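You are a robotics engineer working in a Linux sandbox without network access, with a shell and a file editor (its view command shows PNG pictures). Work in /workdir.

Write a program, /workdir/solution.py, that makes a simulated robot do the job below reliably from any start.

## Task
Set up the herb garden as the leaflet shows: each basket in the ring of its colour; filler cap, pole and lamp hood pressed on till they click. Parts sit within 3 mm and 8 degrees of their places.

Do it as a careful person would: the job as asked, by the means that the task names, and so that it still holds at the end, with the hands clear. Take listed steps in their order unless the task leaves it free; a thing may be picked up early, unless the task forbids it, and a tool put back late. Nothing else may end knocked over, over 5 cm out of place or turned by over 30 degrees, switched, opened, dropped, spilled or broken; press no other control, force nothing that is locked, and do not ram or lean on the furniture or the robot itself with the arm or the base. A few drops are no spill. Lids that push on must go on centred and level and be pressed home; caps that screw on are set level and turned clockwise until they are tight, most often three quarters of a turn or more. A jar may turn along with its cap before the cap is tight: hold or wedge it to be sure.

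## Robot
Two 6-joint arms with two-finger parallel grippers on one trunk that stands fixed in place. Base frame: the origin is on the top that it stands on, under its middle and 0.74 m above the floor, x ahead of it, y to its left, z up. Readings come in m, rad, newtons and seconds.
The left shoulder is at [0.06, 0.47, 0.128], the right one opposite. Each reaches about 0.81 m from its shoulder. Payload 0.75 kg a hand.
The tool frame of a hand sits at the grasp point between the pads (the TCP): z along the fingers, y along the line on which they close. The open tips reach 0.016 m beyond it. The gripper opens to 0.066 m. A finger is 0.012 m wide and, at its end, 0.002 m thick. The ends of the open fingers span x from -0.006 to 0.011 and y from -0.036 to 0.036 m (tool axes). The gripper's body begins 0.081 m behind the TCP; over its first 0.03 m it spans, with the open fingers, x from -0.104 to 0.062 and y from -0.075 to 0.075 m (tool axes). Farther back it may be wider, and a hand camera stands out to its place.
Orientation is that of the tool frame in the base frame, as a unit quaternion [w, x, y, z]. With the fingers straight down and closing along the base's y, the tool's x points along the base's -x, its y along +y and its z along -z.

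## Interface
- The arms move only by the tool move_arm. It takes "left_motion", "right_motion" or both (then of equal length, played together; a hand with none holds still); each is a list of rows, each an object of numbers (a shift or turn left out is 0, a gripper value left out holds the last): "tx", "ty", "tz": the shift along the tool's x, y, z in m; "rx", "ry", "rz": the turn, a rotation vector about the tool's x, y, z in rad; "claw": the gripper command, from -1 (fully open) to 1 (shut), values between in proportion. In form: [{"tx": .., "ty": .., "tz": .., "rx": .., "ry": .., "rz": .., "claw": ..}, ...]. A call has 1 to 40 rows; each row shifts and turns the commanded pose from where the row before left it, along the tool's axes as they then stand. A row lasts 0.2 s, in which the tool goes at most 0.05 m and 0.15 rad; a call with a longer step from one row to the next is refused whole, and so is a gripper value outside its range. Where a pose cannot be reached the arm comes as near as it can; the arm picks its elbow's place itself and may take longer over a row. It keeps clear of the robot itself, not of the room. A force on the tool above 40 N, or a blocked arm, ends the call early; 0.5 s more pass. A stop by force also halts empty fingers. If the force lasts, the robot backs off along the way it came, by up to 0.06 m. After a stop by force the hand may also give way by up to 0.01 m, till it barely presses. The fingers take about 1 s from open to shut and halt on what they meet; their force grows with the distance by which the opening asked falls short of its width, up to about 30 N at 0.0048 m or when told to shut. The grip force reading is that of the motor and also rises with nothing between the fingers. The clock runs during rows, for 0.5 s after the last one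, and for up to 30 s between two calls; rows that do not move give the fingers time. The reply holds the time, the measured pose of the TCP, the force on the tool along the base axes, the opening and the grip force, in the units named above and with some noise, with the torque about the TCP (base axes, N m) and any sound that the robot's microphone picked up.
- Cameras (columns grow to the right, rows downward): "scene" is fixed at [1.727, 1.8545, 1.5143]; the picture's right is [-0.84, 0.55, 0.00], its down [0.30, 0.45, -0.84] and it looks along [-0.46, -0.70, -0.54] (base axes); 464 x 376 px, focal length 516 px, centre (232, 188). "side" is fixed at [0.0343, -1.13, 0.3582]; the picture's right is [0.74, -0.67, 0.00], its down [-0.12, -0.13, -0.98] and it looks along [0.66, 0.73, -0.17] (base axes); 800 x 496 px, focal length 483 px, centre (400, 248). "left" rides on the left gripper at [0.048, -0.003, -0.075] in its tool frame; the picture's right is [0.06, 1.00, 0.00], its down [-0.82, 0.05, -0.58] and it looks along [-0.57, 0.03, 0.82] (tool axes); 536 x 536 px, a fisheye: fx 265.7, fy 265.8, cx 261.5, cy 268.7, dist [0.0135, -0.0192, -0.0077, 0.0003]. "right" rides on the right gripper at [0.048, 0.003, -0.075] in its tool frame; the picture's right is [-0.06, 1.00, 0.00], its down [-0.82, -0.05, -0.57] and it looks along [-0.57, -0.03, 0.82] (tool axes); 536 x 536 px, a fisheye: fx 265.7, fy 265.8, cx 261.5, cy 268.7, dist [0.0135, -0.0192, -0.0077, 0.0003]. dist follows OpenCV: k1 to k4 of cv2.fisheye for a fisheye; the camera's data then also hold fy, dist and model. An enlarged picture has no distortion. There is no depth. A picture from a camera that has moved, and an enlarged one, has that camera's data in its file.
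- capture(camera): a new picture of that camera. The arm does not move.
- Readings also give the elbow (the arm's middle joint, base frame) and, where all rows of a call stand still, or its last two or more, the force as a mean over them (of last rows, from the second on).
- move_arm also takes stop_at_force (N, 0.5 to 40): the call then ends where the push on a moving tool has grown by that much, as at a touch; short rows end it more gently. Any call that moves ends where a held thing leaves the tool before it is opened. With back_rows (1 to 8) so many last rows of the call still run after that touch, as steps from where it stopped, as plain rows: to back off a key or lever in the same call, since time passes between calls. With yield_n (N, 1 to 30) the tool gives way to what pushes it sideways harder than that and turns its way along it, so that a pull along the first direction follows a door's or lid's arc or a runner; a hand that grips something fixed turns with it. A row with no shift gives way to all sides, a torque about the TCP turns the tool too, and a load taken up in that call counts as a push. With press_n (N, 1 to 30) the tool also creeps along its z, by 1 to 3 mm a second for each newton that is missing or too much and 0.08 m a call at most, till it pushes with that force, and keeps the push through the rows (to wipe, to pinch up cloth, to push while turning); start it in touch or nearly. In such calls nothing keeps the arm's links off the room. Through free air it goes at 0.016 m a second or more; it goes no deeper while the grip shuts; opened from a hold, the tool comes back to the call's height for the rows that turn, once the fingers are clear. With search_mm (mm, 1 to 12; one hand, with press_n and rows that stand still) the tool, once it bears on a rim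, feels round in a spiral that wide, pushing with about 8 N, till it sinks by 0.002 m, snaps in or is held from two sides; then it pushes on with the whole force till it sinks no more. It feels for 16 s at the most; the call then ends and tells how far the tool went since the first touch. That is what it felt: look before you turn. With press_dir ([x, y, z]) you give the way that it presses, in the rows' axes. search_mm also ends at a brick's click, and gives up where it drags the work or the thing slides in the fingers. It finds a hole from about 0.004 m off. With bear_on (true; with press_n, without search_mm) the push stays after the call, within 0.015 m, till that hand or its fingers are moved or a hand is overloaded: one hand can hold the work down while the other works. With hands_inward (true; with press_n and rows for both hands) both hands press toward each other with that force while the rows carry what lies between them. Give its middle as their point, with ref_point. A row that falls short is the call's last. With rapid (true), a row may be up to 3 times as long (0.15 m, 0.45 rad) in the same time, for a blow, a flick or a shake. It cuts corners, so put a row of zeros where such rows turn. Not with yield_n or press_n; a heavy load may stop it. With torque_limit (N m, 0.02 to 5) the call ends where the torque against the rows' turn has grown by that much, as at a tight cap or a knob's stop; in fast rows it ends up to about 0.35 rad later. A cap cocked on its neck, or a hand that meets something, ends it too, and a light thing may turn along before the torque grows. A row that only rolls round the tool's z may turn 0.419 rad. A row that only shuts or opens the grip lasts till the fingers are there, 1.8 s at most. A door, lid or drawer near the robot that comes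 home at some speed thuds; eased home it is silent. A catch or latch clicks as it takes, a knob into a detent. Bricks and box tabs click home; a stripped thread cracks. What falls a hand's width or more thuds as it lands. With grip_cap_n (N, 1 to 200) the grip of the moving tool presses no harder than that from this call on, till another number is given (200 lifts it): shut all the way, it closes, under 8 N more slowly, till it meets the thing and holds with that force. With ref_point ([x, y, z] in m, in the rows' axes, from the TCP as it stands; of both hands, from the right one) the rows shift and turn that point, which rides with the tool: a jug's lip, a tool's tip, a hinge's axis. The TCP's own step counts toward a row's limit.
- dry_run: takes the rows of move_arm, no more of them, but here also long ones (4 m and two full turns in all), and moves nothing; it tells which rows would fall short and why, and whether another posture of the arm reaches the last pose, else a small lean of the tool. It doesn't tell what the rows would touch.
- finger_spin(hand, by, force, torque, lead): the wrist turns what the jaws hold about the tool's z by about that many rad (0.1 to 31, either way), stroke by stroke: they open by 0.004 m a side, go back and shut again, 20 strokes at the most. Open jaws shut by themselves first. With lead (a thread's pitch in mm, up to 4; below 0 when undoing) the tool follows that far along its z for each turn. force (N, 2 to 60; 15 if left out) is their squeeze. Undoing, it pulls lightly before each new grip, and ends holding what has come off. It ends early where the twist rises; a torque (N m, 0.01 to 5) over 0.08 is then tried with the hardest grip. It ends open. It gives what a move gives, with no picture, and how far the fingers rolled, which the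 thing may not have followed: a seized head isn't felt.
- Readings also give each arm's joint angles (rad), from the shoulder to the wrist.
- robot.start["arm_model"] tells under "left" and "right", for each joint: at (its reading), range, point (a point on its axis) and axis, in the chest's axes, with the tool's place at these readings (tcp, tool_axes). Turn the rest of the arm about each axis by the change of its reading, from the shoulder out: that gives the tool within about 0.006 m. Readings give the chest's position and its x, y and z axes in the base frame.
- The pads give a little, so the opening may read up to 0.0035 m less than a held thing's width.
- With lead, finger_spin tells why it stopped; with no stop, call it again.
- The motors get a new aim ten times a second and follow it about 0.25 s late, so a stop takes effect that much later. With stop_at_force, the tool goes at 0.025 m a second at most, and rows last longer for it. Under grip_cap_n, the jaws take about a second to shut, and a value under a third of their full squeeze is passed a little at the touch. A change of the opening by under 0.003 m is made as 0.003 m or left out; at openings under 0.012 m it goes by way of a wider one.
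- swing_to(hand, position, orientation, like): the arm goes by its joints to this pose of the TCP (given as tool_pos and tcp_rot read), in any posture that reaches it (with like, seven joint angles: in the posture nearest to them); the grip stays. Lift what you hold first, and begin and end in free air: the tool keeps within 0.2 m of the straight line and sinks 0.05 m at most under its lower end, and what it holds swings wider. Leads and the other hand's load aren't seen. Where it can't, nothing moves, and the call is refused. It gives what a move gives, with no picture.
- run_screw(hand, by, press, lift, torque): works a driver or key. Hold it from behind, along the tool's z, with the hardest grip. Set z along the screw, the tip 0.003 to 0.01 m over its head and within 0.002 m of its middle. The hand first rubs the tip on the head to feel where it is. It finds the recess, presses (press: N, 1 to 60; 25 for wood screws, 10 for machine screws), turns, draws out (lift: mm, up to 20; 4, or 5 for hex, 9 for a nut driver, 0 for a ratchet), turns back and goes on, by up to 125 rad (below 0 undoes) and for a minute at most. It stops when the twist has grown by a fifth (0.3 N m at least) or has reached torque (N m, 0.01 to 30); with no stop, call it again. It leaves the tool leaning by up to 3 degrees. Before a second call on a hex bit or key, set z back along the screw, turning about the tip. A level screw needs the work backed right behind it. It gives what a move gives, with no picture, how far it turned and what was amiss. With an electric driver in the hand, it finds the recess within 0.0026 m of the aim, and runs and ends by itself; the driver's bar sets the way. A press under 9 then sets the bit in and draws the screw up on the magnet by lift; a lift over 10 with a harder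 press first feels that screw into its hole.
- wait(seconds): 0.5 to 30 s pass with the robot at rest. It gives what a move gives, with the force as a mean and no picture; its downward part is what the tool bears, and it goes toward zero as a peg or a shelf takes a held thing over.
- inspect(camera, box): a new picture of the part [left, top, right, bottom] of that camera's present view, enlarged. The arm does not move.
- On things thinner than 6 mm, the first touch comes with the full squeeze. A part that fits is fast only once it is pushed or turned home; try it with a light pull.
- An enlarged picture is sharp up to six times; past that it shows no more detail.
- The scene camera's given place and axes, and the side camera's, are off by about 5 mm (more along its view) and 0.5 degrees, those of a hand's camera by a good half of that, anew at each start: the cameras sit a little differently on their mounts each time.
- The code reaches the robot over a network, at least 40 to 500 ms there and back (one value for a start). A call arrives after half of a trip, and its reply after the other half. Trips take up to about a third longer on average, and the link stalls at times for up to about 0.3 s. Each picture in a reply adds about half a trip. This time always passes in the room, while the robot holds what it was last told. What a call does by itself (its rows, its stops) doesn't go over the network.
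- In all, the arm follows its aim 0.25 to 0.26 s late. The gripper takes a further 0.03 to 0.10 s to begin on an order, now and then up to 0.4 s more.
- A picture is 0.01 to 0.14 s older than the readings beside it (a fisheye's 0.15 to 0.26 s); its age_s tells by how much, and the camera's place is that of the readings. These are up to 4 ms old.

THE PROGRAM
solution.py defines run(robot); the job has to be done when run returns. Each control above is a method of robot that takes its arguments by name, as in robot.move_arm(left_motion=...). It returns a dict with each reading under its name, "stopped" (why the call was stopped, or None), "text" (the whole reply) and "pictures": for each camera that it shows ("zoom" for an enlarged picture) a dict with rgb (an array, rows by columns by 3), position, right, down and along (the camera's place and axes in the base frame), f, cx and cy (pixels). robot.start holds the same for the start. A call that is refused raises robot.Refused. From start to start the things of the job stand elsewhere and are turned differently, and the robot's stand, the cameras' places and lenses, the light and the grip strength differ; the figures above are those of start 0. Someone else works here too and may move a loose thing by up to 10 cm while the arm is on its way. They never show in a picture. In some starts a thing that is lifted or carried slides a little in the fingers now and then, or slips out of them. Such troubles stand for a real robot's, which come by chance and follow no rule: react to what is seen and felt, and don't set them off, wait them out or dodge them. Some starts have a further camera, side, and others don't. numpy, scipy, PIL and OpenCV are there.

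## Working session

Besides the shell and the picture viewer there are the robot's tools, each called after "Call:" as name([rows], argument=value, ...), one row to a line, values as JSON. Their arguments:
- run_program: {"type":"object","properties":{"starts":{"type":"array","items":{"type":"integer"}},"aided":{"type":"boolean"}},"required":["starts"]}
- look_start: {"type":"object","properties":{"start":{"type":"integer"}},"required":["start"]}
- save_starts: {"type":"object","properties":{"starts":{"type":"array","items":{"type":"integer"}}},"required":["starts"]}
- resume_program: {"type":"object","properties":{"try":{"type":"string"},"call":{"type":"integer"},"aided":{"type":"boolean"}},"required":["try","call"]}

Start 0 reads:
clock: 0.0
left_tool_pos: [0.3133, 0.164, 0.2595]
left_tcp_rot: [-0.007, 0.003, 1.0, 0.008]
left_contact_force: [0.1, -0.6, 0.3]
left_moment: [-0.02, 0.02, 0.02]
left_finger_gap: 0.0659
left_grasp_force: 0.0
left_joint angles: [0.88, 0.152, 0.0, 1.274, 0.002, 1.737, 0.873]
left_elbow: [0.1269, 0.39, 0.4159]
right_tool_pos: [0.3561, -0.6796, 0.2151]
right_tcp_rot: [-0.011, 0.001, 1.0, 0.007]
right_contact_force: [-0.6, 0.0, -0.9]
right_moment: [-0.02, -0.03, 0.0]
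right_finger_gap: 0.0659
right_grasp_force: 0.1
right_joint angles: [-0.614, 0.03, 0.0, 1.578, -0.002, 1.56, -0.613]
right_elbow: [0.1159, -0.5101, 0.426]
chest position: [0.0001, -0.0002, 0.128]
chest axes: [[1.0, -0.0002, 0.0], [0.0002, 1.0, 0.0], [0.0, 0.0, 1.0]]
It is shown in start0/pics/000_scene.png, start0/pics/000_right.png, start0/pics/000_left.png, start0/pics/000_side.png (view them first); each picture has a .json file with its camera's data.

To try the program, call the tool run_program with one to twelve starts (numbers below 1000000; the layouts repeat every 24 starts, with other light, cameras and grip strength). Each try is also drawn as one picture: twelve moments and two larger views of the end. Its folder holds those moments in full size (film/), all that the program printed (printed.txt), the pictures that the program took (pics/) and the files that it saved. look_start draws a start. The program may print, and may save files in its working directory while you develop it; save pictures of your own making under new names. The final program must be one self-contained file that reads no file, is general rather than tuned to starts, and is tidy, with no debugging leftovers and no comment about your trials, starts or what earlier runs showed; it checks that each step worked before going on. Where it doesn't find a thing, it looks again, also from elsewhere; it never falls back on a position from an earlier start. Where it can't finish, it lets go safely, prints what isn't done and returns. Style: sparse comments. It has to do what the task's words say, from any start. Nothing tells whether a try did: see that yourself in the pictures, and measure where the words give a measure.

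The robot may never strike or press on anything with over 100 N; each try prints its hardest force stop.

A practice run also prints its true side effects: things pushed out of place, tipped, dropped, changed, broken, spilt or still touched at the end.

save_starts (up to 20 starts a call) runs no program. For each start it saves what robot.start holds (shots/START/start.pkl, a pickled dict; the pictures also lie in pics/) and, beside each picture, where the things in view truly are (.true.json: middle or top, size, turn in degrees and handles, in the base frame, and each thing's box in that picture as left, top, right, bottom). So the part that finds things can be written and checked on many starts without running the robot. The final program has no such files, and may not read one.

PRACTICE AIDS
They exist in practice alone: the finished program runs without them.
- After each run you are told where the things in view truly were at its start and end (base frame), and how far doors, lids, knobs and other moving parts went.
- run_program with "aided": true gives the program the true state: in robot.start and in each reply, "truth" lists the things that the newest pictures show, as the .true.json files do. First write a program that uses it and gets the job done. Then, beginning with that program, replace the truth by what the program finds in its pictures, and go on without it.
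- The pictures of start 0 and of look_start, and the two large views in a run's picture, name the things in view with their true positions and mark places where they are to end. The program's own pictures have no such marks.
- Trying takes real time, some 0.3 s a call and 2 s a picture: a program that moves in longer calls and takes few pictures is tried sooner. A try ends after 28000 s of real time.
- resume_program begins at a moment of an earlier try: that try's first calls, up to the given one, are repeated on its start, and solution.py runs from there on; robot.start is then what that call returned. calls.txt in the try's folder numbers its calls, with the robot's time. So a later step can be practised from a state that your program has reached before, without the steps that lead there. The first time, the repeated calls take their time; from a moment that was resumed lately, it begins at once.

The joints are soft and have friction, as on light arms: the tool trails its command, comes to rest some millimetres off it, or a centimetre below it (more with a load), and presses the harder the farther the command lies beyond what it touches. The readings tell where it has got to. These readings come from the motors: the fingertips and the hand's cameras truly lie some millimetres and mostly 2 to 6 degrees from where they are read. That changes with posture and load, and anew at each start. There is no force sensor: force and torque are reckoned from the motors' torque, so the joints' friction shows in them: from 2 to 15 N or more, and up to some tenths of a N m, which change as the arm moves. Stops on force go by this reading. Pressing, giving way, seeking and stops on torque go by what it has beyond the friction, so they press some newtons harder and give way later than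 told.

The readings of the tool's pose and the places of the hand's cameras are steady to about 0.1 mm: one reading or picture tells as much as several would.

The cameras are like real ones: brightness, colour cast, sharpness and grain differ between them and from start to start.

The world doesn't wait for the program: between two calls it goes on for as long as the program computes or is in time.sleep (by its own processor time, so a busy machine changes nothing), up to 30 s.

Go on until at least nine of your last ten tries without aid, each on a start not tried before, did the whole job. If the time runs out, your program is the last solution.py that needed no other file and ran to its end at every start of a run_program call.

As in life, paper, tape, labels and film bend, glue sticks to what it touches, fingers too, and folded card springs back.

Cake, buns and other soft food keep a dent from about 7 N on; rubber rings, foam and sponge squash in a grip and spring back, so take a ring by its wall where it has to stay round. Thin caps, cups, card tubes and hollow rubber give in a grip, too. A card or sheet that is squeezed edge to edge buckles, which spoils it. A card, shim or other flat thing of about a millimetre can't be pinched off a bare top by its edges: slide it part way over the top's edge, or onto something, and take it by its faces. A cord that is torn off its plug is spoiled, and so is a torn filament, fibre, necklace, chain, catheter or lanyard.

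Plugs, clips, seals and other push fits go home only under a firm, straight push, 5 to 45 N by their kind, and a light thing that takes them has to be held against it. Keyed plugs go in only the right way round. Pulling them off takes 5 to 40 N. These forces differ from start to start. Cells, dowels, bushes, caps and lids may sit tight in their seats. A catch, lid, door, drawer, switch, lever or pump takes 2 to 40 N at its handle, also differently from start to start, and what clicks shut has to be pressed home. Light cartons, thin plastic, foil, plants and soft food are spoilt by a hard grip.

```bash
cd /workdir; ls -laR . | head -50; for f in start0/pics/*.json; do echo $f; cat $f; echo; done; nproc; free -g; python3 -c "import cv2, scipy, numpy, sys; print(cv2.__version__, scipy.__version__, numpy.__version__, sys.version)"; pip list 2>/dev/null
```

```text
.:
total 16
drwxr-xr-x  4 agent agent 4096 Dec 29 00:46 .
drwxr-xr-x 22 root  root  4096 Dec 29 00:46 ..
drwxr-xr-x  2 agent agent 4096 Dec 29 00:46 pics
drwxr-xr-x  3 agent agent 4096 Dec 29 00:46 start0

./pics:
total 8
drwxr-xr-x 2 agent agent 4096 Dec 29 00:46 .
drwxr-xr-x 4 agent agent 4096 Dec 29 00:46 ..

./start0:
total 12
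drwxr-xr-x 3 agent agent 4096 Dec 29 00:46 .
drwxr-xr-x 4 agent agent 4096 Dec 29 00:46 ..
drwxr-xr-x 2 agent agent 4096 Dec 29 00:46 pics

./start0/pics:
total 1676
drwxr-xr-x 2 agent agent   4096 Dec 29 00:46 .
drwxr-xr-x 3 agent agent   4096 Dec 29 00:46 ..
-rw-r--r-- 1 agent agent    273 Jan  1  1970 000_left.json
-rw-r--r-- 1 agent agent 382602 Jan  1  1970 000_left.png
-rw-r--r-- 1 agent agent    273 Jan  1  1970 000_right.json
-rw-r--r-- 1 agent agent 347055 Jan  1  1970 000_right.png
-rw-r--r-- 1 agent agent    197 Jan  1  1970 000_scene.json
-rw-r--r-- 1 agent agent 348966 Jan  1  1970 000_scene.png
-rw-r--r-- 1 agent agent    195 Jan  1  1970 000_side.json
-rw-r--r-- 1 agent agent 604077 Jan  1  1970 000_side.png
start0/pics/000_left.json
{"position": [0.266, 0.1592, 0.3355], "right": [-0.0542, 0.9984, 0.0162], "down": [0.8237, 0.0356, 0.5659], "along": [0.5645, 0.044, -0.8243], "f": 265.7, "cx": 261.5, "cy": 268.7, "fy": 265.8, "dist": [0.0135, -0.0192, -0.0077, 0.0003], "model": "fisheye", "age_s": 0.232}
start0/pics/000_right.json
{"position": [0.3101, -0.6782, 0.2925], "right": [0.0621, 0.998, 0.014], "down": [0.8288, -0.0594, 0.5564], "along": [0.556, -0.023, -0.8308], "f": 265.7, "cx": 261.5, "cy": 268.7, "fy": 265.8, "dist": [0.0135, -0.0192, -0.0077, 0.0003], "model": "fisheye", "age_s": 0.253}
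start0/pics/000_scene.json
{"position": [1.727, 1.8545, 1.5143], "right": [-0.8364, 0.5482, 0.0], "down": [0.2964, 0.4522, -0.8412], "along": [-0.4611, -0.7036, -0.5407], "f": 516.5, "cx": 232.0, "cy": 188.0, "age_s": 0.102}
start0/pics/000_side.json
{"position": [0.0343, -1.13, 0.3582], "right": [0.744, -0.6681, 0.0], "down": [-0.1161, -0.1292, -0.9848], "along": [0.658, 0.7327, -0.1737], "f": 483.0, "cx": 400.0, "cy": 248.0, "age_s": 0.111}
2
               total        used        free      shared  buff/cache   available
Mem:               3           0           3           0           0           3
Swap:              0           0           0
4.12.0 1.16.1 2.3.5 3.13.15 (main, Aug  5 2026, 12:25:43) [GCC 15.3.0]
```

View /workdir/start0/pics/000_scene.png

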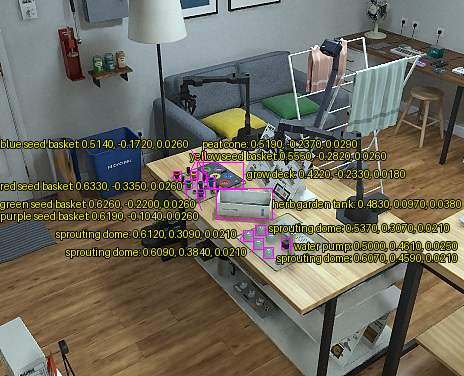

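View /workdir/start0/pics/000_right.png

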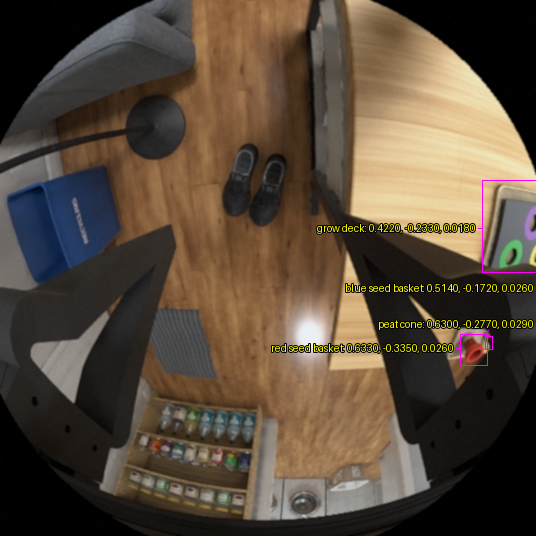

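View /workdir/start0/pics/000_left.png

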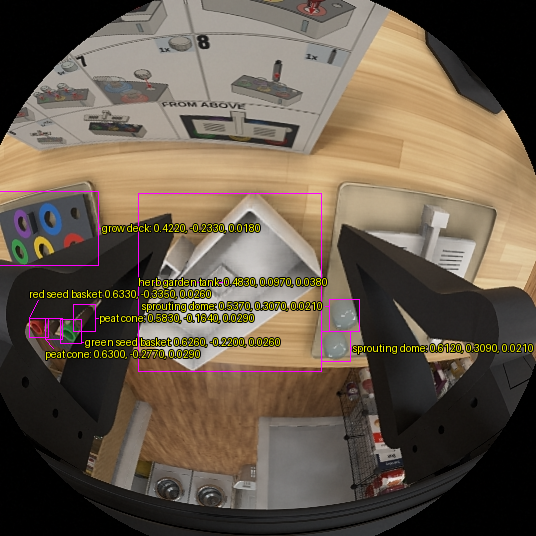

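View /workdir/start0/pics/000_side.png

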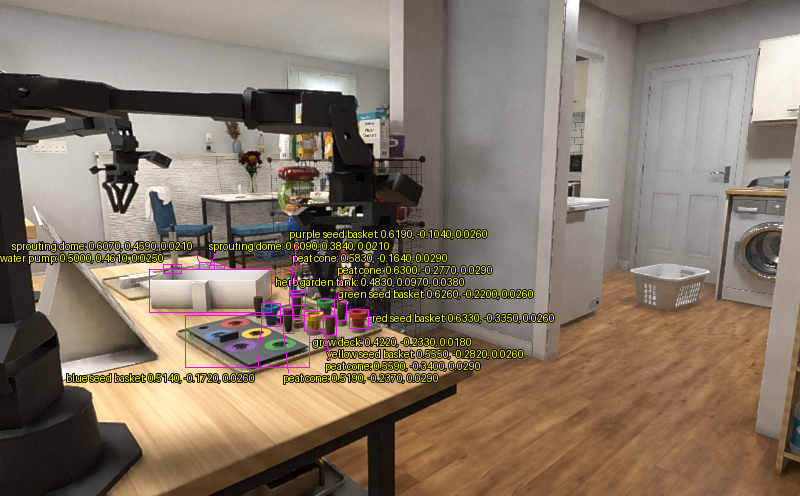

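Call:
save_starts(starts=[0,1,2,3,4,5,6,7,8,9,10,11])

```text
shots/0: start.pkl, pics/000_scene.true.json, pics/000_right.true.json, pics/000_left.true.json, pics/000_side.true.json
shots/1: start.pkl, pics/000_scene.true.json, pics/000_right.true.json, pics/000_left.true.json, pics/000_side.true.json
shots/2: start.pkl, pics/000_scene.true.json, pics/000_right.true.json, pics/000_left.true.json, pics/000_side.true.json
shots/3: start.pkl, pics/000_scene.true.json, pics/000_right.true.json, pics/000_left.true.json, pics/000_side.true.json
shots/4: start.pkl, pics/000_scene.true.json, pics/000_right.true.json, pics/000_left.true.json, pics/000_side.true.json
shots/5: start.pkl, pics/000_scene.true.json, pics/000_right.true.json, pics/000_left.true.json, pics/000_side.true.json
shots/6: start.pkl, pics/000_scene.true.json, pics/000_right.true.json, pics/000_left.true.json, pics/000_side.true.json
shots/7: start.pkl, pics/000_scene.true.json, pics/000_right.true.json, pics/000_left.true.json, pics/000_side.true.json
shots/8: start.pkl, pics/000_scene.true.json, pics/000_right.true.json, pics/000_left.true.json, pics/000_side.true.json
shots/9: start.pkl, pics/000_scene.true.json, pics/000_right.true.json, pics/000_left.true.json, pics/000_side.true.json
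shots/10: start.pkl, pics/000_scene.true.json, pics/000_right.true.json, pics/000_left.true.json, pics/000_side.true.json
shots/11: start.pkl, pics/000_scene.true.json, pics/000_right.true.json, pics/000_left.true.json, pics/000_side.true.json
```

Call:
save_starts(starts=[12,13,14,15,16,17,18,19,20,21,22,23])

```text
shots/12: start.pkl, pics/000_scene.true.json, pics/000_right.true.json, pics/000_left.true.json, pics/000_side.true.json
shots/13: start.pkl, pics/000_scene.true.json, pics/000_right.true.json, pics/000_left.true.json, pics/000_side.true.json
shots/14: start.pkl, pics/000_scene.true.json, pics/000_right.true.json, pics/000_left.true.json, pics/000_side.true.json
shots/15: start.pkl, pics/000_scene.true.json, pics/000_right.true.json, pics/000_left.true.json, pics/000_side.true.json
shots/16: start.pkl, pics/000_scene.true.json, pics/000_right.true.json, pics/000_left.true.json, pics/000_side.true.json
shots/17: start.pkl, pics/000_scene.true.json, pics/000_right.true.json, pics/000_left.true.json, pics/000_side.true.json
shots/18: start.pkl, pics/000_scene.true.json, pics/000_right.true.json, pics/000_left.true.json, pics/000_side.true.json
shots/19: start.pkl, pics/000_scene.true.json, pics/000_right.true.json, pics/000_left.true.json, pics/000_side.true.json
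shots/20: start.pkl, pics/000_scene.true.json, pics/000_right.true.json, pics/000_left.true.json, pics/000_side.true.json
shots/21: start.pkl, pics/000_scene.true.json, pics/000_right.true.json, pics/000_left.true.json, pics/000_side.true.json
shots/22: start.pkl, pics/000_scene.true.json, pics/000_right.true.json, pics/000_left.true.json, pics/000_side.true.json
shots/23: start.pkl, pics/000_scene.true.json, pics/000_right.true.json, pics/000_left.true.json, pics/000_side.true.json
```

```bash
cd /workdir; ls shots/0 shots/0/pics; cat shots/0/pics/000_scene.true.json | head -c 5000; echo; python3 -c "
import pickle
s=pickle.load(open('shots/0/start.pkl','rb'))
for k,v in s.items():
    if k=='pictures':
        for c,p in v.items(): print(c,{a:(b.shape if a=='rgb' else b) for a,b in p.items()})
    else: print(k,repr(v)[:2500])
"
```

```text
shots/0:
pics
start.pkl

shots/0/pics:
000_left.json
000_left.png
000_left.true.json
000_right.json
000_right.png
000_right.true.json
000_scene.json
000_scene.png
000_scene.true.json
000_side.json
000_side.png
000_side.true.json
{"time_s": 0.0, "things": [{"name": "herb garden tank", "centre": [0.483, 0.097, 0.038], "size": [0.27, 0.152, 0.075], "yaw": 138.0, "tilt": 0, "foot_top_z": [0.0, 0.075], "box": [216, 188, 272, 219]}, {"name": "water pump", "centre": [0.5, 0.461, 0.025], "size": [0.044, 0.032, 0.042], "yaw": -176.0, "tilt": 0, "foot_top_z": [0.004, 0.046], "box": [281, 238, 290, 249]}, {"name": "grow deck", "centre": [0.422, -0.233, 0.018], "size": [0.27, 0.125, 0.028], "yaw": 94.0, "tilt": 0, "foot_top_z": [0.004, 0.032], "box": [197, 162, 243, 189]}, {"name": "green seed basket", "centre": [0.626, -0.22, 0.026], "size": [0.038, 0.04, 0.044], "yaw": 94.0, "tilt": 0, "foot_top_z": [0.004, 0.048], "box": [185, 180, 192, 188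]}, {"name": "peat cone", "centre": [0.63, -0.277, 0.029], "size": [0.021, 0.021, 0.05], "yaw": 94.0, "tilt": 0, "foot_top_z": [0.004, 0.054]}, {"name": "sprouting dome", "centre": [0.612, 0.309, 0.021], "size": [0.046, 0.046, 0.034], "yaw": 92.0, "tilt": 0, "foot_top_z": [0.004, 0.039], "box": [243, 230, 253, 241]}, {"name": "yellow seed basket", "centre": [0.555, -0.282, 0.026], "size": [0.038, 0.04, 0.044], "yaw": 94.0, "tilt": 0, "foot_top_z": [0.004, 0.048], "box": [190, 171, 198, 179]}, {"name": "peat cone", "centre": [0.583, -0.164, 0.029], "size": [0.021, 0.021, 0.05], "yaw": -58.0, "tilt": 0, "foot_top_z": [0.004, 0.054]}, {"name": "sprouting dome", "centre": [0.609, 0.384, 0.021], "size": [0.046, 0.046, 0.034], "yaw": 92.0, "tilt": 0, "foot_top_z": [0.004, 0.039], "box": [253, 238, 263, 249]}, {"name": "red seed basket", "centre": [0.633, -0.335, 0.026], "size": [0.038, 0.04, 0.044], "yaw": 94.0, "tilt": 0, "foot_top_z": [0.004, 0.048], "box": [173, 171, 181, 179]}, {"name": "peat cone", "centre": [0.559, -0.34, 0.029], "size": [0.021, 0.021, 0.05], "yaw": 94.0, "tilt": 0, "foot_top_z": [0.004, 0.054]}, {"name": "sprouting dome", "centre": [0.607, 0.459, 0.021], "size": [0.046, 0.046, 0.034], "yaw": 92.0, "tilt": 0, "foot_top_z": [0.004, 0.039], "box": [263, 247, 273, 258]}, {"name": "purple seed basket", "centre": [0.619, -0.104, 0.026], "size": [0.038, 0.04, 0.044], "yaw": 94.0, "tilt": 0, "foot_top_z": [0.004, 0.048], "box": [197, 189, 205, 197]}, {"name": "peat cone", "centre": [0.519, -0.237, 0.029], "size": [0.021, 0.021, 0.05], "yaw": 109.0, "tilt": 0, "foot_top_z": [0.004, 0.054], "box": [202, 172, 206, 182]}, {"name": "sprouting dome", "centre": [0.537, 0.307, 0.021], "size": [0.046, 0.046, 0.034], "yaw": 92.0, "tilt": 0, "foot_top_z": [0.004, 0.039],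 "box": [255, 225, 265, 235]}, {"name": "blue seed basket", "centre": [0.514, -0.172, 0.026], "size": [0.038, 0.04, 0.044], "yaw": -57.0, "tilt": 0, "foot_top_z": [0.004, 0.048], "box": [207, 177, 215, 187]}]}
stopped None
text 'clock: 0.0\nleft_tool_pos: [0.3133, 0.164, 0.2595]\nleft_tcp_rot: [-0.007, 0.003, 1.0, 0.008]\nleft_contact_force: [0.1, -0.6, 0.3]\nleft_moment: [-0.02, 0.02, 0.02]\nleft_finger_gap: 0.0659\nleft_grasp_force: 0.0\nleft_joint angles: [0.88, 0.152, 0.0, 1.274, 0.002, 1.737, 0.873]\nleft_elbow: [0.1269, 0.39, 0.4159]\nright_tool_pos: [0.3561, -0.6796, 0.2151]\nright_tcp_rot: [-0.011, 0.001, 1.0, 0.007]\nright_contact_force: [-0.6, 0.0, -0.9]\nright_moment: [-0.02, -0.03, 0.0]\nright_finger_gap: 0.0659\nright_grasp_force: 0.1\nright_joint angles: [-0.614, 0.03, 0.0, 1.578, -0.002, 1.56, -0.613]\nright_elbow: [0.1159, -0.5101, 0.426]\nchest position: [0.0001, -0.0002, 0.128]\nchest axes: [[1.0, -0.0002, 0.0], [0.0002, 1.0, 0.0], [0.0, 0.0, 1.0]]'
clock 0.0
left_tool_pos [0.3133, 0.164, 0.2595]
left_tcp_rot [-0.007, 0.003, 1.0, 0.008]
left_contact_force [0.1, -0.6, 0.3]
left_moment [-0.02, 0.02, 0.02]
left_finger_gap 0.0659
left_grasp_force 0.0
left_joint angles [0.88, 0.152, 0.0, 1.274, 0.002, 1.737, 0.873]
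left_elbow [0.1269, 0.39, 0.4159]
right_tool_pos [0.3561, -0.6796, 0.2151]
right_tcp_rot [-0.011, 0.001, 1.0, 0.007]
right_contact_force [-0.6, 0.0, -0.9]
right_moment [-0.02, -0.03, 0.0]
right_finger_gap 0.0659
right_grasp_force 0.1
right_joint angles [-0.614, 0.03, 0.0, 1.578, -0.002, 1.56, -0.613]
right_elbow [0.1159, -0.5101, 0.426]
chest position [0.0001, -0.0002, 0.128]
chest axes [[1.0, -0.0002, 0.0], [0.0002, 1.0, 0.0], [0.0, 0.0, 1.0]]
scene {'position': array([1.727 , 1.8545, 1.5143]), 'right': array([-0.8364,  0.5482,  0.    ]), 'down': array([ 0.2964,  0.4522, -0.8412]), 'along': array([-0.4611, -0.7036, -0.5407]), 'f': 516.5, 'cx': 232.0, 'cy': 188.0, 'age_s': 0.102, 'rgb': (376, 464, 3)}
right {'position': array([ 0.3101, -0.6782,  0.2925]), 'right': array([0.0621, 0.998 , 0.014 ]), 'down': array([ 0.8288, -0.0594,  0.5564]), 'along': array([ 0.556 , -0.023 , -0.8308]), 'f': 265.7, 'cx': 261.5, 'cy': 268.7, 'fy': 265.8, 'dist': array([ 0.0135, -0.0192, -0.0077,  0.0003]), 'model': 'fisheye', 'age_s': 0.253, 'rgb': (536, 536, 3)}
left {'position': array([0.266 , 0.1592, 0.3355]), 'right': array([-0.0542,  0.9984,  0.0162]), 'down': array([0.8237, 0.0356, 0.5659]), 'along': array([ 0.5645,  0.044 , -0.8243]), 'f': 265.7, 'cx': 261.5, 'cy': 268.7, 'fy': 265.8, 'dist': array([ 0.0135, -0.0192, -0.0077,  0.0003]), 'model': 'fisheye', 'age_s': 0.232, 'rgb': (536, 536, 3)}
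side {'position': array([ 0.0343, -1.13  ,  0.3582]), 'right': array([ 0.744 , -0.6681,  0.    ]), 'down': array([-0.1161, -0.1292, -0.9848]), 'along': array([ 0.658 ,  0.7327, -0.1737]), 'f': 483.0, 'cx': 400.0, 'cy': 248.0, 'age_s': 0.111, 'rgb': (496, 800, 3)}
arm_model {'left': {'at': [0.87895, 0.15219, 0.0, 1.27322, 0.0014, 1.7366, 0.87284], 'range': [[-3.05433, 3.05433], [-1.81514, 1.22173], [0.0, 0.0], [0.03491, 3.10669], [-3.05433, 3.05433], [-1.8326, 2.19911], [-3.05433, 3.05433]], 'point': [[0.06, 0.47, -0.048], [0.06, 0.47, 0.0], [0.06, 0.47, 0.0], [0.1266, 0.3897, 0.2875], [0.2528, 0.2373, 0.3165], [0.3159, 0.1611, 0.331], [0.3145, 0.1626, 0.2263]], 'axis': [[0.0, 0.0, -1.0], [0.7701, 0.638, 0.0], [0.0, 0.0, 0.0], [0.7701, 0.638, 0.0], [-0.6312, 0.7619, -0.1448], [0.7702, 0.6378, -0.0013], [0.0141, -0.0149, 0.9998]], 'slides': [False, False, False, False, False, False, False], 'tcp': [0.3132, 0.1641, 0.1313], 'tool_axes': [[-0.9999, 0.0054, 0.0133], [0.0056, 0.9999, 0.0148], [-0.0133, 0.0149, -0.9998]]}, 'right': {'at': [-0.61418, 0.03037, 0.0, 1.5783, -0.00209, 1.56102, -0.61313], 'range': [[-3.05433, 3.05433], [-1.81514, 1.22173], [0.0, 0.0], [0.03491, 3.10669], [-3.05433, 3.05433], [-1.8326, 2.19911], [-3.05433, 3.05433]], 'point': [[0.06, -0.47, -0.048], [0.06, -0.47, 0.0], [0.06, -0.47, 0.0], [0.1161, -0.5096, 0.2981], [0.2794, -0.6247, 0.2905], [0.3611, -0.6823, 0.2867], [0.3586, -0.6808, 0.182]], 'axis': [[0.0, 0.0, 1.0], [0.5763, 0.8172, 0.0], [0.0, 0.0, 0.0], [0.5763, 0.8172, 0.0], [0.8167, -0.5759, -0.0378], [0.5762, 0.8173, -0.002], [-0.024, 0.0145, -0.9996]], 'slides': [False, False, False, False, False, False, False], 'tcp': [0.3564, -0.6794, 0.0871], 'tool_axes': [[-0.9997, 0.0017, 0.0233], [0.0021, 0.9999, 0.0144], [-0.0232, 0.0145, -0.9996]]}}
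```

```bash
cd /workdir; cat > truth.py <<'E'
import json,glob,sys
def things(s):
    out={}
    for f in glob.glob(f'shots/{s}/pics/*.true.json'):
        d=json.load(open(f))
        for t in d['things']:
            out[(t['name'],tuple(t['centre']))]=t
        for k in d:
            if k not in('things','time_s'): print('extra',k,d[k])
    return list(out.values())
if __name__=='__main__':
    for s in sys.argv[1:]:
        print('start',s)
        for t in sorted(things(s),key=lambda t:t['name']):
            print('  ',t['name'],t['centre'],t['size'],t['yaw'],t['tilt'],t['foot_top_z'],{k:v for k,v in t.items() if k not in('name','centre','size','yaw','tilt','foot_top_z','box')})
E
python3 truth.py 0 1 2; python3 -c "
from PIL import Image
im=Image.new('RGB',(536*3,536*2))
for i in range(6):
    im.paste(Image.open(f'shots/{i}/pics/000_left.png'),((i%3)*536,(i//3)*536))
im.save('/tmp/m.png')
"
```

```text
start 0
   blue seed basket [0.514, -0.172, 0.026] [0.038, 0.04, 0.044] -57.0 0 [0.004, 0.048] {}
   green seed basket [0.626, -0.22, 0.026] [0.038, 0.04, 0.044] 94.0 0 [0.004, 0.048] {}
   grow deck [0.422, -0.233, 0.018] [0.27, 0.125, 0.028] 94.0 0 [0.004, 0.032] {}
   herb garden tank [0.483, 0.097, 0.038] [0.27, 0.152, 0.075] 138.0 0 [0.0, 0.075] {}
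   peat cone [0.63, -0.277, 0.029] [0.021, 0.021, 0.05] 94.0 0 [0.004, 0.054] {}
   peat cone [0.583, -0.164, 0.029] [0.021, 0.021, 0.05] -58.0 0 [0.004, 0.054] {}
   peat cone [0.559, -0.34, 0.029] [0.021, 0.021, 0.05] 94.0 0 [0.004, 0.054] {}
   peat cone [0.519, -0.237, 0.029] [0.021, 0.021, 0.05] 109.0 0 [0.004, 0.054] {}
   purple seed basket [0.619, -0.104, 0.026] [0.038, 0.04, 0.044] 94.0 0 [0.004, 0.048] {}
   red seed basket [0.633, -0.335, 0.026] [0.038, 0.04, 0.044] 94.0 0 [0.004, 0.048] {}
   sprouting dome [0.612, 0.309, 0.021] [0.046, 0.046, 0.034] 92.0 0 [0.004, 0.039] {}
   sprouting dome [0.609, 0.384, 0.021] [0.046, 0.046, 0.034] 92.0 0 [0.004, 0.039] {}
   sprouting dome [0.607, 0.459, 0.021] [0.046, 0.046, 0.034] 92.0 0 [0.004, 0.039] {}
   sprouting dome [0.537, 0.307, 0.021] [0.046, 0.046, 0.034] 92.0 0 [0.004, 0.039] {}
   water pump [0.5, 0.461, 0.025] [0.044, 0.032, 0.042] -176.0 0 [0.004, 0.046] {}
   yellow seed basket [0.555, -0.282, 0.026] [0.038, 0.04, 0.044] 94.0 0 [0.004, 0.048] {}
start 1
   blue seed basket [0.535, -0.167, 0.026] [0.038, 0.04, 0.044] 90.0 0 [0.004, 0.048] {}
   green seed basket [0.61, -0.225, 0.026] [0.038, 0.04, 0.044] 90.0 0 [0.004, 0.048] {}
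   grow deck [0.405, -0.225, 0.018] [0.27, 0.125, 0.028] 90.0 0 [0.004, 0.032] {}
   herb garden tank [0.502, 0.09, 0.038] [0.27, 0.152, 0.075] 147.0 0 [0.0, 0.075] {}
   peat cone [0.644, -0.292, 0.029] [0.021, 0.021, 0.05] 67.0 0 [0.004, 0.054] {}
   peat cone [0.61, -0.167, 0.029] [0.021, 0.021, 0.05] 90.0 0 [0.004, 0.054] {}
   peat cone [0.535, -0.341, 0.029] [0.021, 0.021, 0.05] 90.0 0 [0.004, 0.054] {}
   peat cone [0.535, -0.225, 0.029] [0.021, 0.021, 0.05] 90.0 0 [0.004, 0.054] {}
   purple seed basket [0.61, -0.109, 0.026] [0.038, 0.04, 0.044] 90.0 0 [0.004, 0.048] {}
   red seed basket [0.61, -0.341, 0.026] [0.038, 0.04, 0.044] 90.0 0 [0.004, 0.048] {}
   sprouting dome [0.6, 0.322, 0.021] [0.046, 0.046, 0.034] 86.0 0 [0.004, 0.039] {}
   sprouting dome [0.606, 0.396, 0.021] [0.046, 0.046, 0.034] 86.0 0 [0.004, 0.039] {}
   sprouting dome [0.614, 0.461, 0.021] [0.046, 0.046, 0.034] -113.0 0 [0.004, 0.039] {}
   sprouting dome [0.497, 0.321, 0.021] [0.046, 0.046, 0.034] 90.0 0 [0.004, 0.039] {}
   water pump [0.536, 0.472, 0.025] [0.044, 0.032, 0.042] 86.0 0 [0.004, 0.046] {}
   yellow seed basket [0.535, -0.283, 0.026] [0.038, 0.04, 0.044] 90.0 0 [0.004, 0.048] {}
start 2
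   blue seed basket [0.518, -0.162, 0.026] [0.038, 0.04, 0.044] -60.0 0 [0.004, 0.048] {}
   green seed basket [0.62, -0.222, 0.026] [0.038, 0.04, 0.044] 91.0 0 [0.004, 0.048] {}
   grow deck [0.415, -0.226, 0.018] [0.27, 0.125, 0.028] 91.0 0 [0.004, 0.032] {}
   herb garden tank [0.502, 0.111, 0.038] [0.27, 0.152, 0.075] -174.0 0 [0.0, 0.075] {}
   peat cone [0.605, -0.292, 0.029] [0.021, 0.021, 0.05] 121.0 0 [0.004, 0.054] {}
   peat cone [0.589, -0.157, 0.029] [0.021, 0.021, 0.05] 44.0 0 [0.004, 0.054] {}
   peat cone [0.547, -0.339, 0.029] [0.021, 0.021, 0.05] 91.0 0 [0.004, 0.054] {}
   peat cone [0.545, -0.223, 0.029] [0.021, 0.021, 0.05] 91.0 0 [0.004, 0.054] {}
   purple seed basket [0.618, -0.106, 0.026] [0.038, 0.04, 0.044] 91.0 0 [0.004, 0.048] {}
   red seed basket [0.595, -0.337, 0.026] [0.038, 0.04, 0.044] 175.0 0 [0.004, 0.048] {}
   sprouting dome [0.618, 0.302, 0.021] [0.046, 0.046, 0.034] 92.0 0 [0.004, 0.039] {}
   sprouting dome [0.616, 0.377, 0.021] [0.046, 0.046, 0.034] 92.0 0 [0.004, 0.039] {}
   sprouting dome [0.613, 0.452, 0.021] [0.046, 0.046, 0.034] 92.0 0 [0.004, 0.039] {}
   sprouting dome [0.553, 0.303, 0.021] [0.046, 0.046, 0.034] 84.0 0 [0.004, 0.039] {}
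   water pump [0.512, 0.448, 0.025] [0.044, 0.032, 0.042] 175.0 0 [0.004, 0.046] {}
   yellow seed basket [0.546, -0.281, 0.026] [0.038, 0.04, 0.044] 91.0 0 [0.004, 0.048] {}
```

View /tmp/m.png

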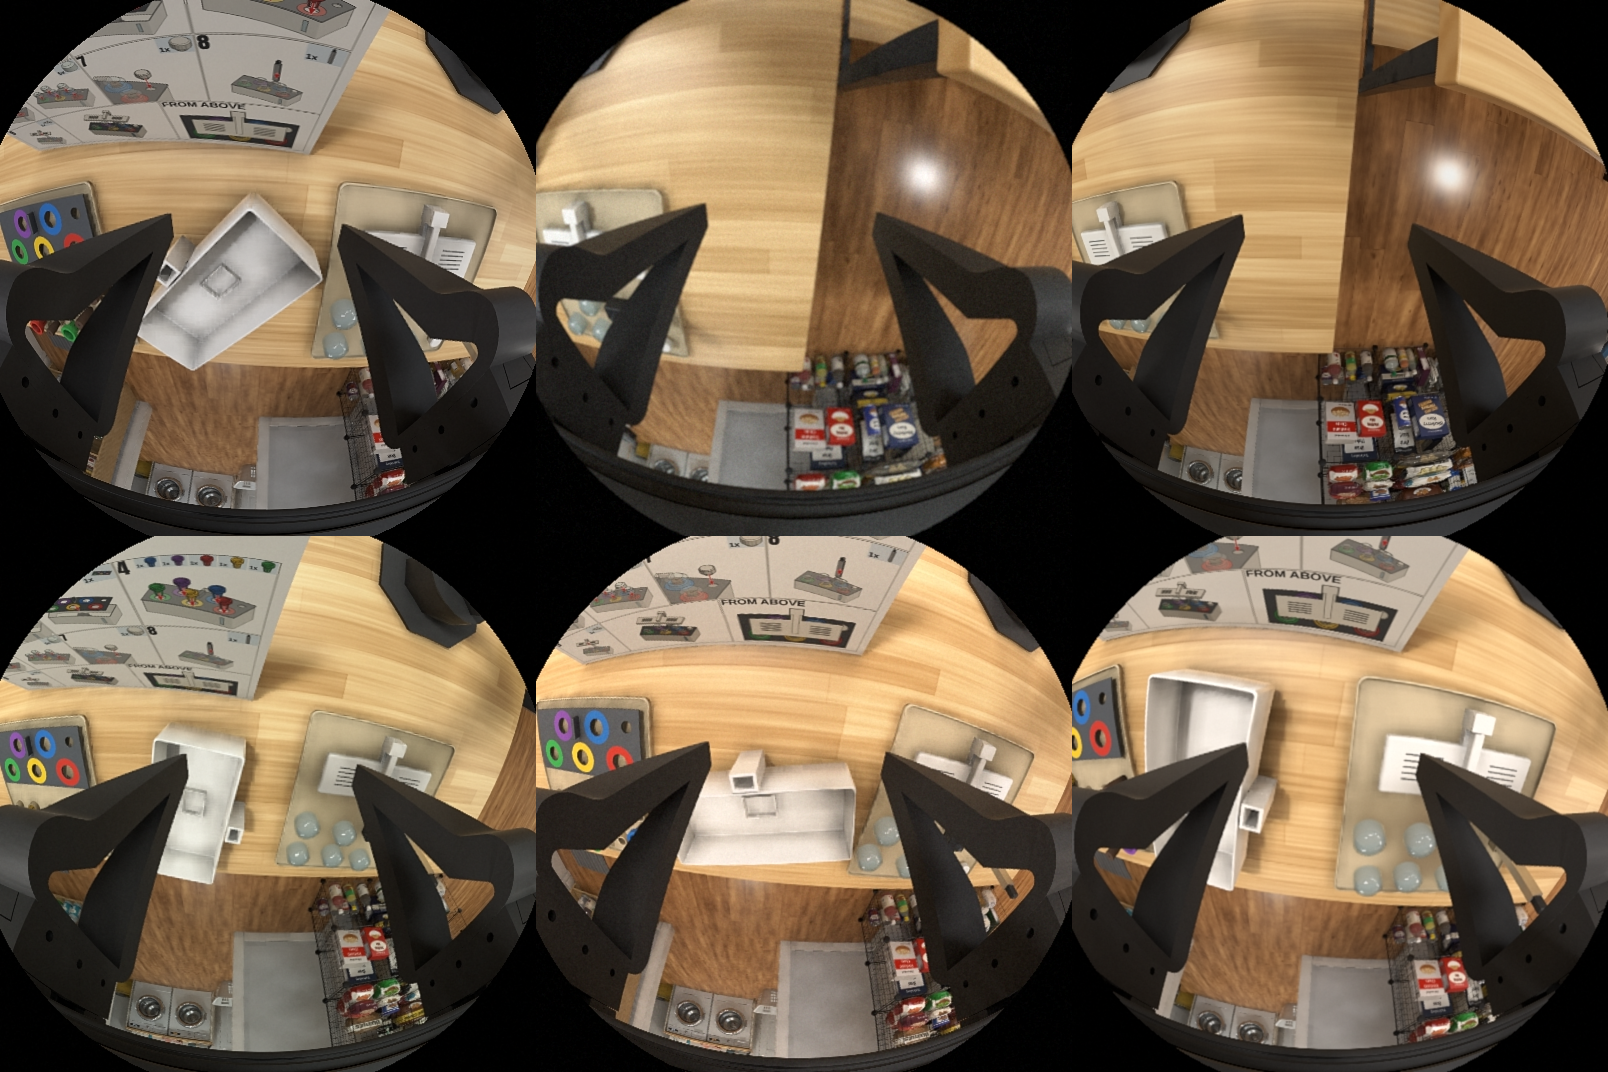

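```bash
cd /workdir; python3 - <<'E'
from truth import things
import pickle,collections
names=collections.defaultdict(list)
for s in range(24):
    T=things(s)
    st=pickle.load(open(f'shots/{s}/start.pkl','rb'))
    d={t['name']:t for t in T}
    f=lambda n:(d[n]['centre'][:2],d[n]['yaw']) if n in d else None
    print(s,'tank',f('herb garden tank'),'deck',f('grow deck'),'L',st['left_tool_pos'],'R',st['right_tool_pos'],list(st['pictures'])[3:])
    for t in T: names[t['name']].append(t)
import numpy as np
for n,v in names.items():
    c=np.array([t['centre'] for t in v]); print(n,len(v),c.min(0),c.max(0),set(tuple(t['size']) for t in v),set(t['tilt'] for t in v),set(tuple(t['foot_top_z']) for t in v))
E
```

```text
0 tank ([0.483, 0.097], 138.0) deck ([0.422, -0.233], 94.0) L [0.3133, 0.164, 0.2595] R [0.3561, -0.6796, 0.2151] ['side']
1 tank ([0.502, 0.09], 147.0) deck ([0.405, -0.225], 90.0) L [0.2899, 0.7508, 0.2195] R [0.3572, -0.6805, 0.2605] ['side']
2 tank ([0.502, 0.111], -174.0) deck ([0.415, -0.226], 91.0) L [0.2895, 0.7485, 0.2748] R [0.3555, -0.6807, 0.2189] ['side']
3 tank ([0.505, 0.134], -10.0) deck ([0.423, -0.219], 89.0) L [0.2836, 0.2119, 0.3167] R [0.3614, -0.6723, 0.2172] ['side']
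4 tank ([0.493, 0.112], 101.0) deck ([0.41, -0.211], 85.0) L [0.3182, 0.1555, 0.2773] R [0.3598, -0.6747, 0.22] ['side']
5 tank ([0.478, 0.076], -8.0) deck ([0.405, -0.235], 95.0) L [0.3614, 0.2096, 0.2284] R [0.3524, -0.6865, 0.2601] ['side']
6 tank ([0.523, 0.073], -26.0) deck ([0.405, -0.225], 90.0) L [0.2999, 0.7427, 0.2193] R [0.3397, -0.0914, 0.2273] ['side']
7 tank ([0.483, 0.097], 19.0) deck ([0.405, -0.225], 90.0) L [0.3478, 0.2316, 0.2291] R [0.3469, -0.0586, 0.2268] ['side']
8 tank ([0.532, 0.076], -160.0) deck ([0.416, -0.225], 92.0) L [0.2937, 0.7476, 0.2175] R [0.3421, -0.0801, 0.2273] ['side']
9 tank ([0.516, 0.115], 104.0) deck ([0.416, -0.21], 87.0) L [0.3599, 0.2127, 0.2289] R [0.3531, -0.6836, 0.2221] ['side']
10 tank ([0.515, 0.109], 88.0) deck ([0.405, -0.225], 90.0) L [0.2864, 0.7551, 0.2662] R [0.3592, -0.6755, 0.2155] ['side']
11 tank ([0.475, 0.072], 171.0) deck ([0.412, -0.217], 90.0) L [0.2955, 0.1949, 0.2975] R [0.3565, -0.6809, 0.2491] ['side']
12 tank ([0.526, 0.122], -9.0) deck ([0.398, -0.235], 94.0) L [0.3168, 0.1569, 0.2647] R [0.3579, -0.6774, 0.2219] ['side']
13 tank ([0.519, 0.099], 145.0) deck ([0.411, -0.225], 90.0) L [0.361, 0.2103, 0.2288] R [0.3557, -0.6809, 0.2182] ['side']
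14 tank ([0.485, 0.064], 160.0) deck ([0.418, -0.221], 89.0) L [0.3086, 0.1739, 0.2785] R [0.3522, -0.6856, 0.217] ['side']
15 tank ([0.514, 0.101], 96.0) deck ([0.415, -0.221], 91.0) L [0.3559, 0.2186, 0.228] R [0.3578, -0.6791, 0.2451] ['side']
16 tank ([0.473, 0.118], 99.0) deck ([0.401, -0.22], 89.0) L [0.3161, 0.1589, 0.2272] R [0.3399, -0.0908, 0.2262] ['side']
17 tank ([0.502, 0.084], 4.0) deck ([0.414, -0.23], 93.0) L [0.3535, 0.2223, 0.229] R [0.3519, -0.6861, 0.2184] ['side']
18 tank ([0.521, 0.128], -177.0) deck ([0.405, -0.225], 90.0) L [0.3124, 0.1649, 0.2294] R [0.356, -0.6801, 0.2155] ['side']
19 tank ([0.49, 0.116], -27.0) deck ([0.412, -0.205], 85.0) L [0.2885, 0.7522, 0.2182] R [0.3423, -0.0814, 0.2271] ['side']
20 tank ([0.488, 0.078], -32.0) deck ([0.405, -0.225], 90.0) L [0.3431, 0.2388, 0.2604] R [0.339, -0.0914, 0.2269] ['side']
21 tank ([0.476, 0.12], 14.0) deck ([0.411, -0.225], 90.0) L [0.3937, 0.2729, 0.2292] R [0.3611, -0.6756, 0.2719] ['side']
22 tank ([0.482, 0.1], 75.0) deck ([0.405, -0.225], 90.0) L [0.2885, 0.2058, 0.3088] R [0.3568, -0.6788, 0.2191] ['side']
23 tank ([0.528, 0.101], -68.0) deck ([0.405, -0.225], 90.0) L [0.3557, 0.2195, 0.2291] R [0.356, -0.6798, 0.2177] ['side']
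herb garden tank 24 [0.473 0.064 0.038] [0.532 0.134 0.038] {(0.27, 0.152, 0.075)} {0} {(0.0, 0.075)}
water pump 24 [0.484 0.431 0.025] [0.56  0.497 0.025] {(0.044, 0.032, 0.042)} {0} {(0.004, 0.046)}
grow deck 24 [ 0.398 -0.235  0.018] [ 0.423 -0.205  0.018] {(0.27, 0.125, 0.028)} {0} {(0.004, 0.032)}
green seed basket 24 [ 0.603 -0.239  0.026] [ 0.648 -0.216  0.026] {(0.038, 0.04, 0.044)} {0} {(0.004, 0.048)}
peat cone 95 [ 0.493 -0.347  0.025] [ 0.649 -0.064  0.029] {(0.021, 0.021, 0.05)} {0} {(0.0, 0.05), (0.004, 0.054)}
sprouting dome 97 [0.497 0.286 0.021] [0.65  0.49  0.021] {(0.046, 0.046, 0.034)} {0, 1} {(0.004, 0.039)}
yellow seed basket 24 [ 0.508 -0.297  0.026] [ 0.555 -0.275  0.026] {(0.038, 0.04, 0.044)} {0} {(0.004, 0.048)}
red seed basket 24 [ 0.595 -0.343  0.026] [ 0.64  -0.313  0.026] {(0.038, 0.04, 0.044)} {0} {(0.004, 0.048)}
purple seed basket 24 [ 0.595 -0.121  0.026] [ 0.652 -0.082  0.026] {(0.038, 0.04, 0.044)} {0} {(0.004, 0.048)}
blue seed basket 24 [ 0.498 -0.172  0.026] [ 0.581 -0.105  0.026] {(0.038, 0.04, 0.044)} {0} {(0.004, 0.048)}
```

```bash
cd /workdir; cat > solution.py <<'E'
import numpy as np, pickle
from scipy.spatial.transform import Rotation as Rot
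def Rdown(yaw=0., pitch=0.):
    R0=np.array([[-1,0,0],[0,1,0],[0,0,-1.]])
    return Rot.from_euler('z',yaw).as_matrix()@Rot.from_euler('y',pitch).as_matrix()@R0
def quat(R):
    q=Rot.from_matrix(R).as_quat(); return [float(q[3]),float(q[0]),float(q[1]),float(q[2])]
def run(robot):
    print(robot.start.keys())
    if 'truth' in robot.start: print([t['name'] for t in robot.start['truth']])
    def sw(h,p,R):
        try:
            r=robot.swing_to(hand=h,position=list(p),orientation=quat(R))
            print(r['text'])
        except robot.Refused as e: print('refused',e)
    def cap(h):
        r=robot.capture(camera=h)
        print(list(r.keys()))
        if 'truth' in r: print([t for t in r['truth'] if not any(k in t['name'] for k in('basket','cone','dome'))])
    sw('left',[0.42,0.38,0.22],Rdown(0))
    cap('left')
    r=robot.inspect(camera='left',box=[130,100,400,370])
    print({k:(v.shape if k=='rgb' else v) for k,v in r['pictures']['zoom'].items()})
    sw('left',[0.45,0.05,0.25],Rdown(np.radians(-130)))
    cap('left')
    sw('left',[0.42,0.0,0.2],Rdown(np.radians(-175),np.radians(-15)))
    cap('left')
    r=robot.inspect(camera='left',box=[60,100,470,500])
    sw('left',[0.42,0.38,0.22],Rdown(0))
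    sw('right',[0.48,-0.22,0.22],Rdown(0))
    cap('right')
    r=robot.inspect(camera='right',box=[130,100,400,370])
    r=robot.move_arm(right_motion=[{'tz':0.01}]*3)
    print(r['text'], list(r['pictures']))
E
```

```text
(no output)
```

Call:
run_program(starts=[0], aided=true)

```text
start 0: the program ran to its end; ended at 11 s after 13 calls; force stops 0; side effects: none; picture: runs/003_start0/film.png
truly, at the start (base frame, m): herb garden tank middle [0.483, 0.097, 0.038], turned 138.0 degrees; water pump middle [0.5, 0.461, 0.025], turned -176.0 degrees; grow deck middle [0.422, -0.233, 0.018], turned 94.0 degrees; green seed basket middle [0.626, -0.22, 0.026], turned 94.0 degrees; peat cone middle [0.63, -0.277, 0.029], turned 94.0 degrees; sprouting dome middle [0.612, 0.309, 0.021], turned 92.0 degrees; yellow seed basket middle [0.555, -0.282, 0.026], turned 94.0 degrees; peat cone middle [0.583, -0.164, 0.029], turned -58.0 degrees; sprouting dome middle [0.609, 0.384, 0.021], turned 92.0 degrees; red seed basket middle [0.633, -0.335, 0.026], turned 94.0 degrees; peat cone middle [0.559, -0.34, 0.029], turned 94.0 degrees; sprouting dome middle [0.607, 0.459, 0.021], turned 92.0 degrees; purple seed basket middle [0.619, -0.104, 0.026], turned 94.0 degrees; peat cone middle [0.519, -0.237, 0.029], turned 109.0 degrees; sprouting dome middle [0.537, 0.307, 0.021], turned 92.0 degrees; blue seed basket middle [0.514, -0.172, 0.026], turned -57.0 degrees
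truly, at the end (base frame, m): herb garden tank middle [0.483, 0.097, 0.038], turned 138.0 degrees; water pump middle [0.5, 0.461, 0.025], turned -176.0 degrees; grow deck middle [0.422, -0.233, 0.018], turned 94.0 degrees; green seed basket middle [0.626, -0.22, 0.026], turned 94.0 degrees; peat cone middle [0.63, -0.277, 0.029], turned 94.0 degrees; sprouting dome middle [0.612, 0.309, 0.021], turned 92.0 degrees; yellow seed basket middle [0.555, -0.282, 0.026], turned 94.0 degrees; peat cone middle [0.583, -0.164, 0.029], turned -58.0 degrees; sprouting dome middle [0.609, 0.384, 0.021], turned 92.0 degrees; red seed basket middle [0.633, -0.335, 0.026], turned 94.0 degrees; peat cone middle [0.559, -0.34, 0.029], turned 94.0 degrees; sprouting dome middle [0.607, 0.459, 0.021], turned 92.0 degrees; purple seed basket middle [0.619, -0.104, 0.026], turned 94.0 degrees; peat cone middle [0.519, -0.237, 0.029], turned 109.0 degrees; sprouting dome middle [0.537, 0.307, 0.021], turned 92.0 degrees; blue seed basket middle [0.514, -0.172, 0.026], turned -57.0 degrees
, -0.002, 1.55, 0.246]
left_elbow: [0.1352, 0.4512, 0.4239]
right_tool_pos: [0.3559, -0.6792, 0.2153]
right_tcp_rot: [-0.013, 0.001, 1.0, 0.008]
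right_contact_force: [-1.2, 0.9, 0.1]
right_moment: [-0.06, -0.01, -0.02]
right_finger_gap: 0.0659
right_grasp_force: 0.0
right_joint angles: [-0.614, 0.031, 0.0, 1.578, -0.002, 1.564, -0.613]
right_elbow: [0.1159, -0.5101, 0.426]
chest position: [0.0001, -0.0002, 0.128]
chest axes: [[1.0, 0.0, 0.0], [0.0, 1.0, 0.0], [0.0, 0.0, 1.0]]
clock: 8.5
left_tool_pos: [0.4205, 0.3793, 0.2102]
left_tcp_rot: [-0.012, 0.001, 1.0, 0.004]
left_contact_force: [4.4, -0.9, -0.9]
left_moment: [0.03, 0.01, 0.05]
left_finger_gap: 0.0659
left_grasp_force: 0.1
left_joint angles: [0.248, 0.059, 0.0, 1.559, -0.002, 1.55, 0.246]
left_elbow: [0.1352, 0.4512, 0.4239]
right_tool_pos: [0.4779, -0.2215, 0.2108]
right_tcp_rot: [-0.012, -0.002, 1.0, -0.005]
right_contact_force: [-7.0, -3.5, -2.8]
right_moment: [-0.03, 0.04, 0.05]
right_finger_gap: 0.0659
right_grasp_force: 0.1
right_joint angles: [0.534, 0.496, 0.0, 0.916, 0.003, 1.756, 0.531]
right_elbow: [0.2279, -0.3702, 0.363]
chest position: [0.0001, -0.0002, 0.128]
chest axes: [[1.0, 0.0001, 0.0], [-0.0001, 1.0, 0.0], [0.0, 0.0, 1.0]]
['stopped', 'text', 'taken', 'truth', 'pictures']
[{'name': 'herb garden tank', 'centre': [0.483, 0.097, 0.038], 'size': [0.27, 0.152, 0.075], 'yaw': 138.0, 'tilt': 0, 'foot_top_z': [0.0, 0.075]}, {'name': 'water pump', 'centre': [0.5, 0.461, 0.025], 'size': [0.044, 0.032, 0.042], 'yaw': -176.0, 'tilt': 0, 'foot_top_z': [0.004, 0.046]}, {'name': 'grow deck', 'centre': [0.422, -0.233, 0.018], 'size': [0.27, 0.125, 0.028], 'yaw': 94.0, 'tilt': 0, 'foot_top_z': [0.004, 0.032]}]
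clock: 11.1
left_tool_pos: [0.4203, 0.3792, 0.2106]
left_tcp_rot: [-0.011, 0.001, 1.0, 0.004]
left_contact_force: [2.9, -0.7, -0.1]
left_moment: [-0.02, -0.01, 0.07]
left_finger_gap: 0.0659
left_grasp_force: 0.0
left_joint angles: [0.248, 0.058, 0.0, 1.559, -0.002, 1.55, 0.246]
left_elbow: [0.134, 0.4508, 0.424]
right_tool_pos: [0.4807, -0.2196, 0.1764]
right_tcp_rot: [-0.013, -0.002, 1.0, -0.006]
right_contact_force: [6.7, 4.4, 2.6]
right_moment: [-0.01, 0.01, 0.04]
right_finger_gap: 0.0659
right_grasp_force: 0.1
right_joint angles: [0.536, 0.499, 0.0, 1.028, 0.003, 1.644, 0.531]
right_elbow: [0.2279, -0.3702, 0.363]
right joints allow a turn about the tool's z of: [2.443, -3.491]
chest position: [0.0001, -0.0002, 0.128]
chest axes: [[1.0, 0.0, 0.0], [0.0, 1.0, 0.0], [0.0, 0.0, 1.0]] []
```

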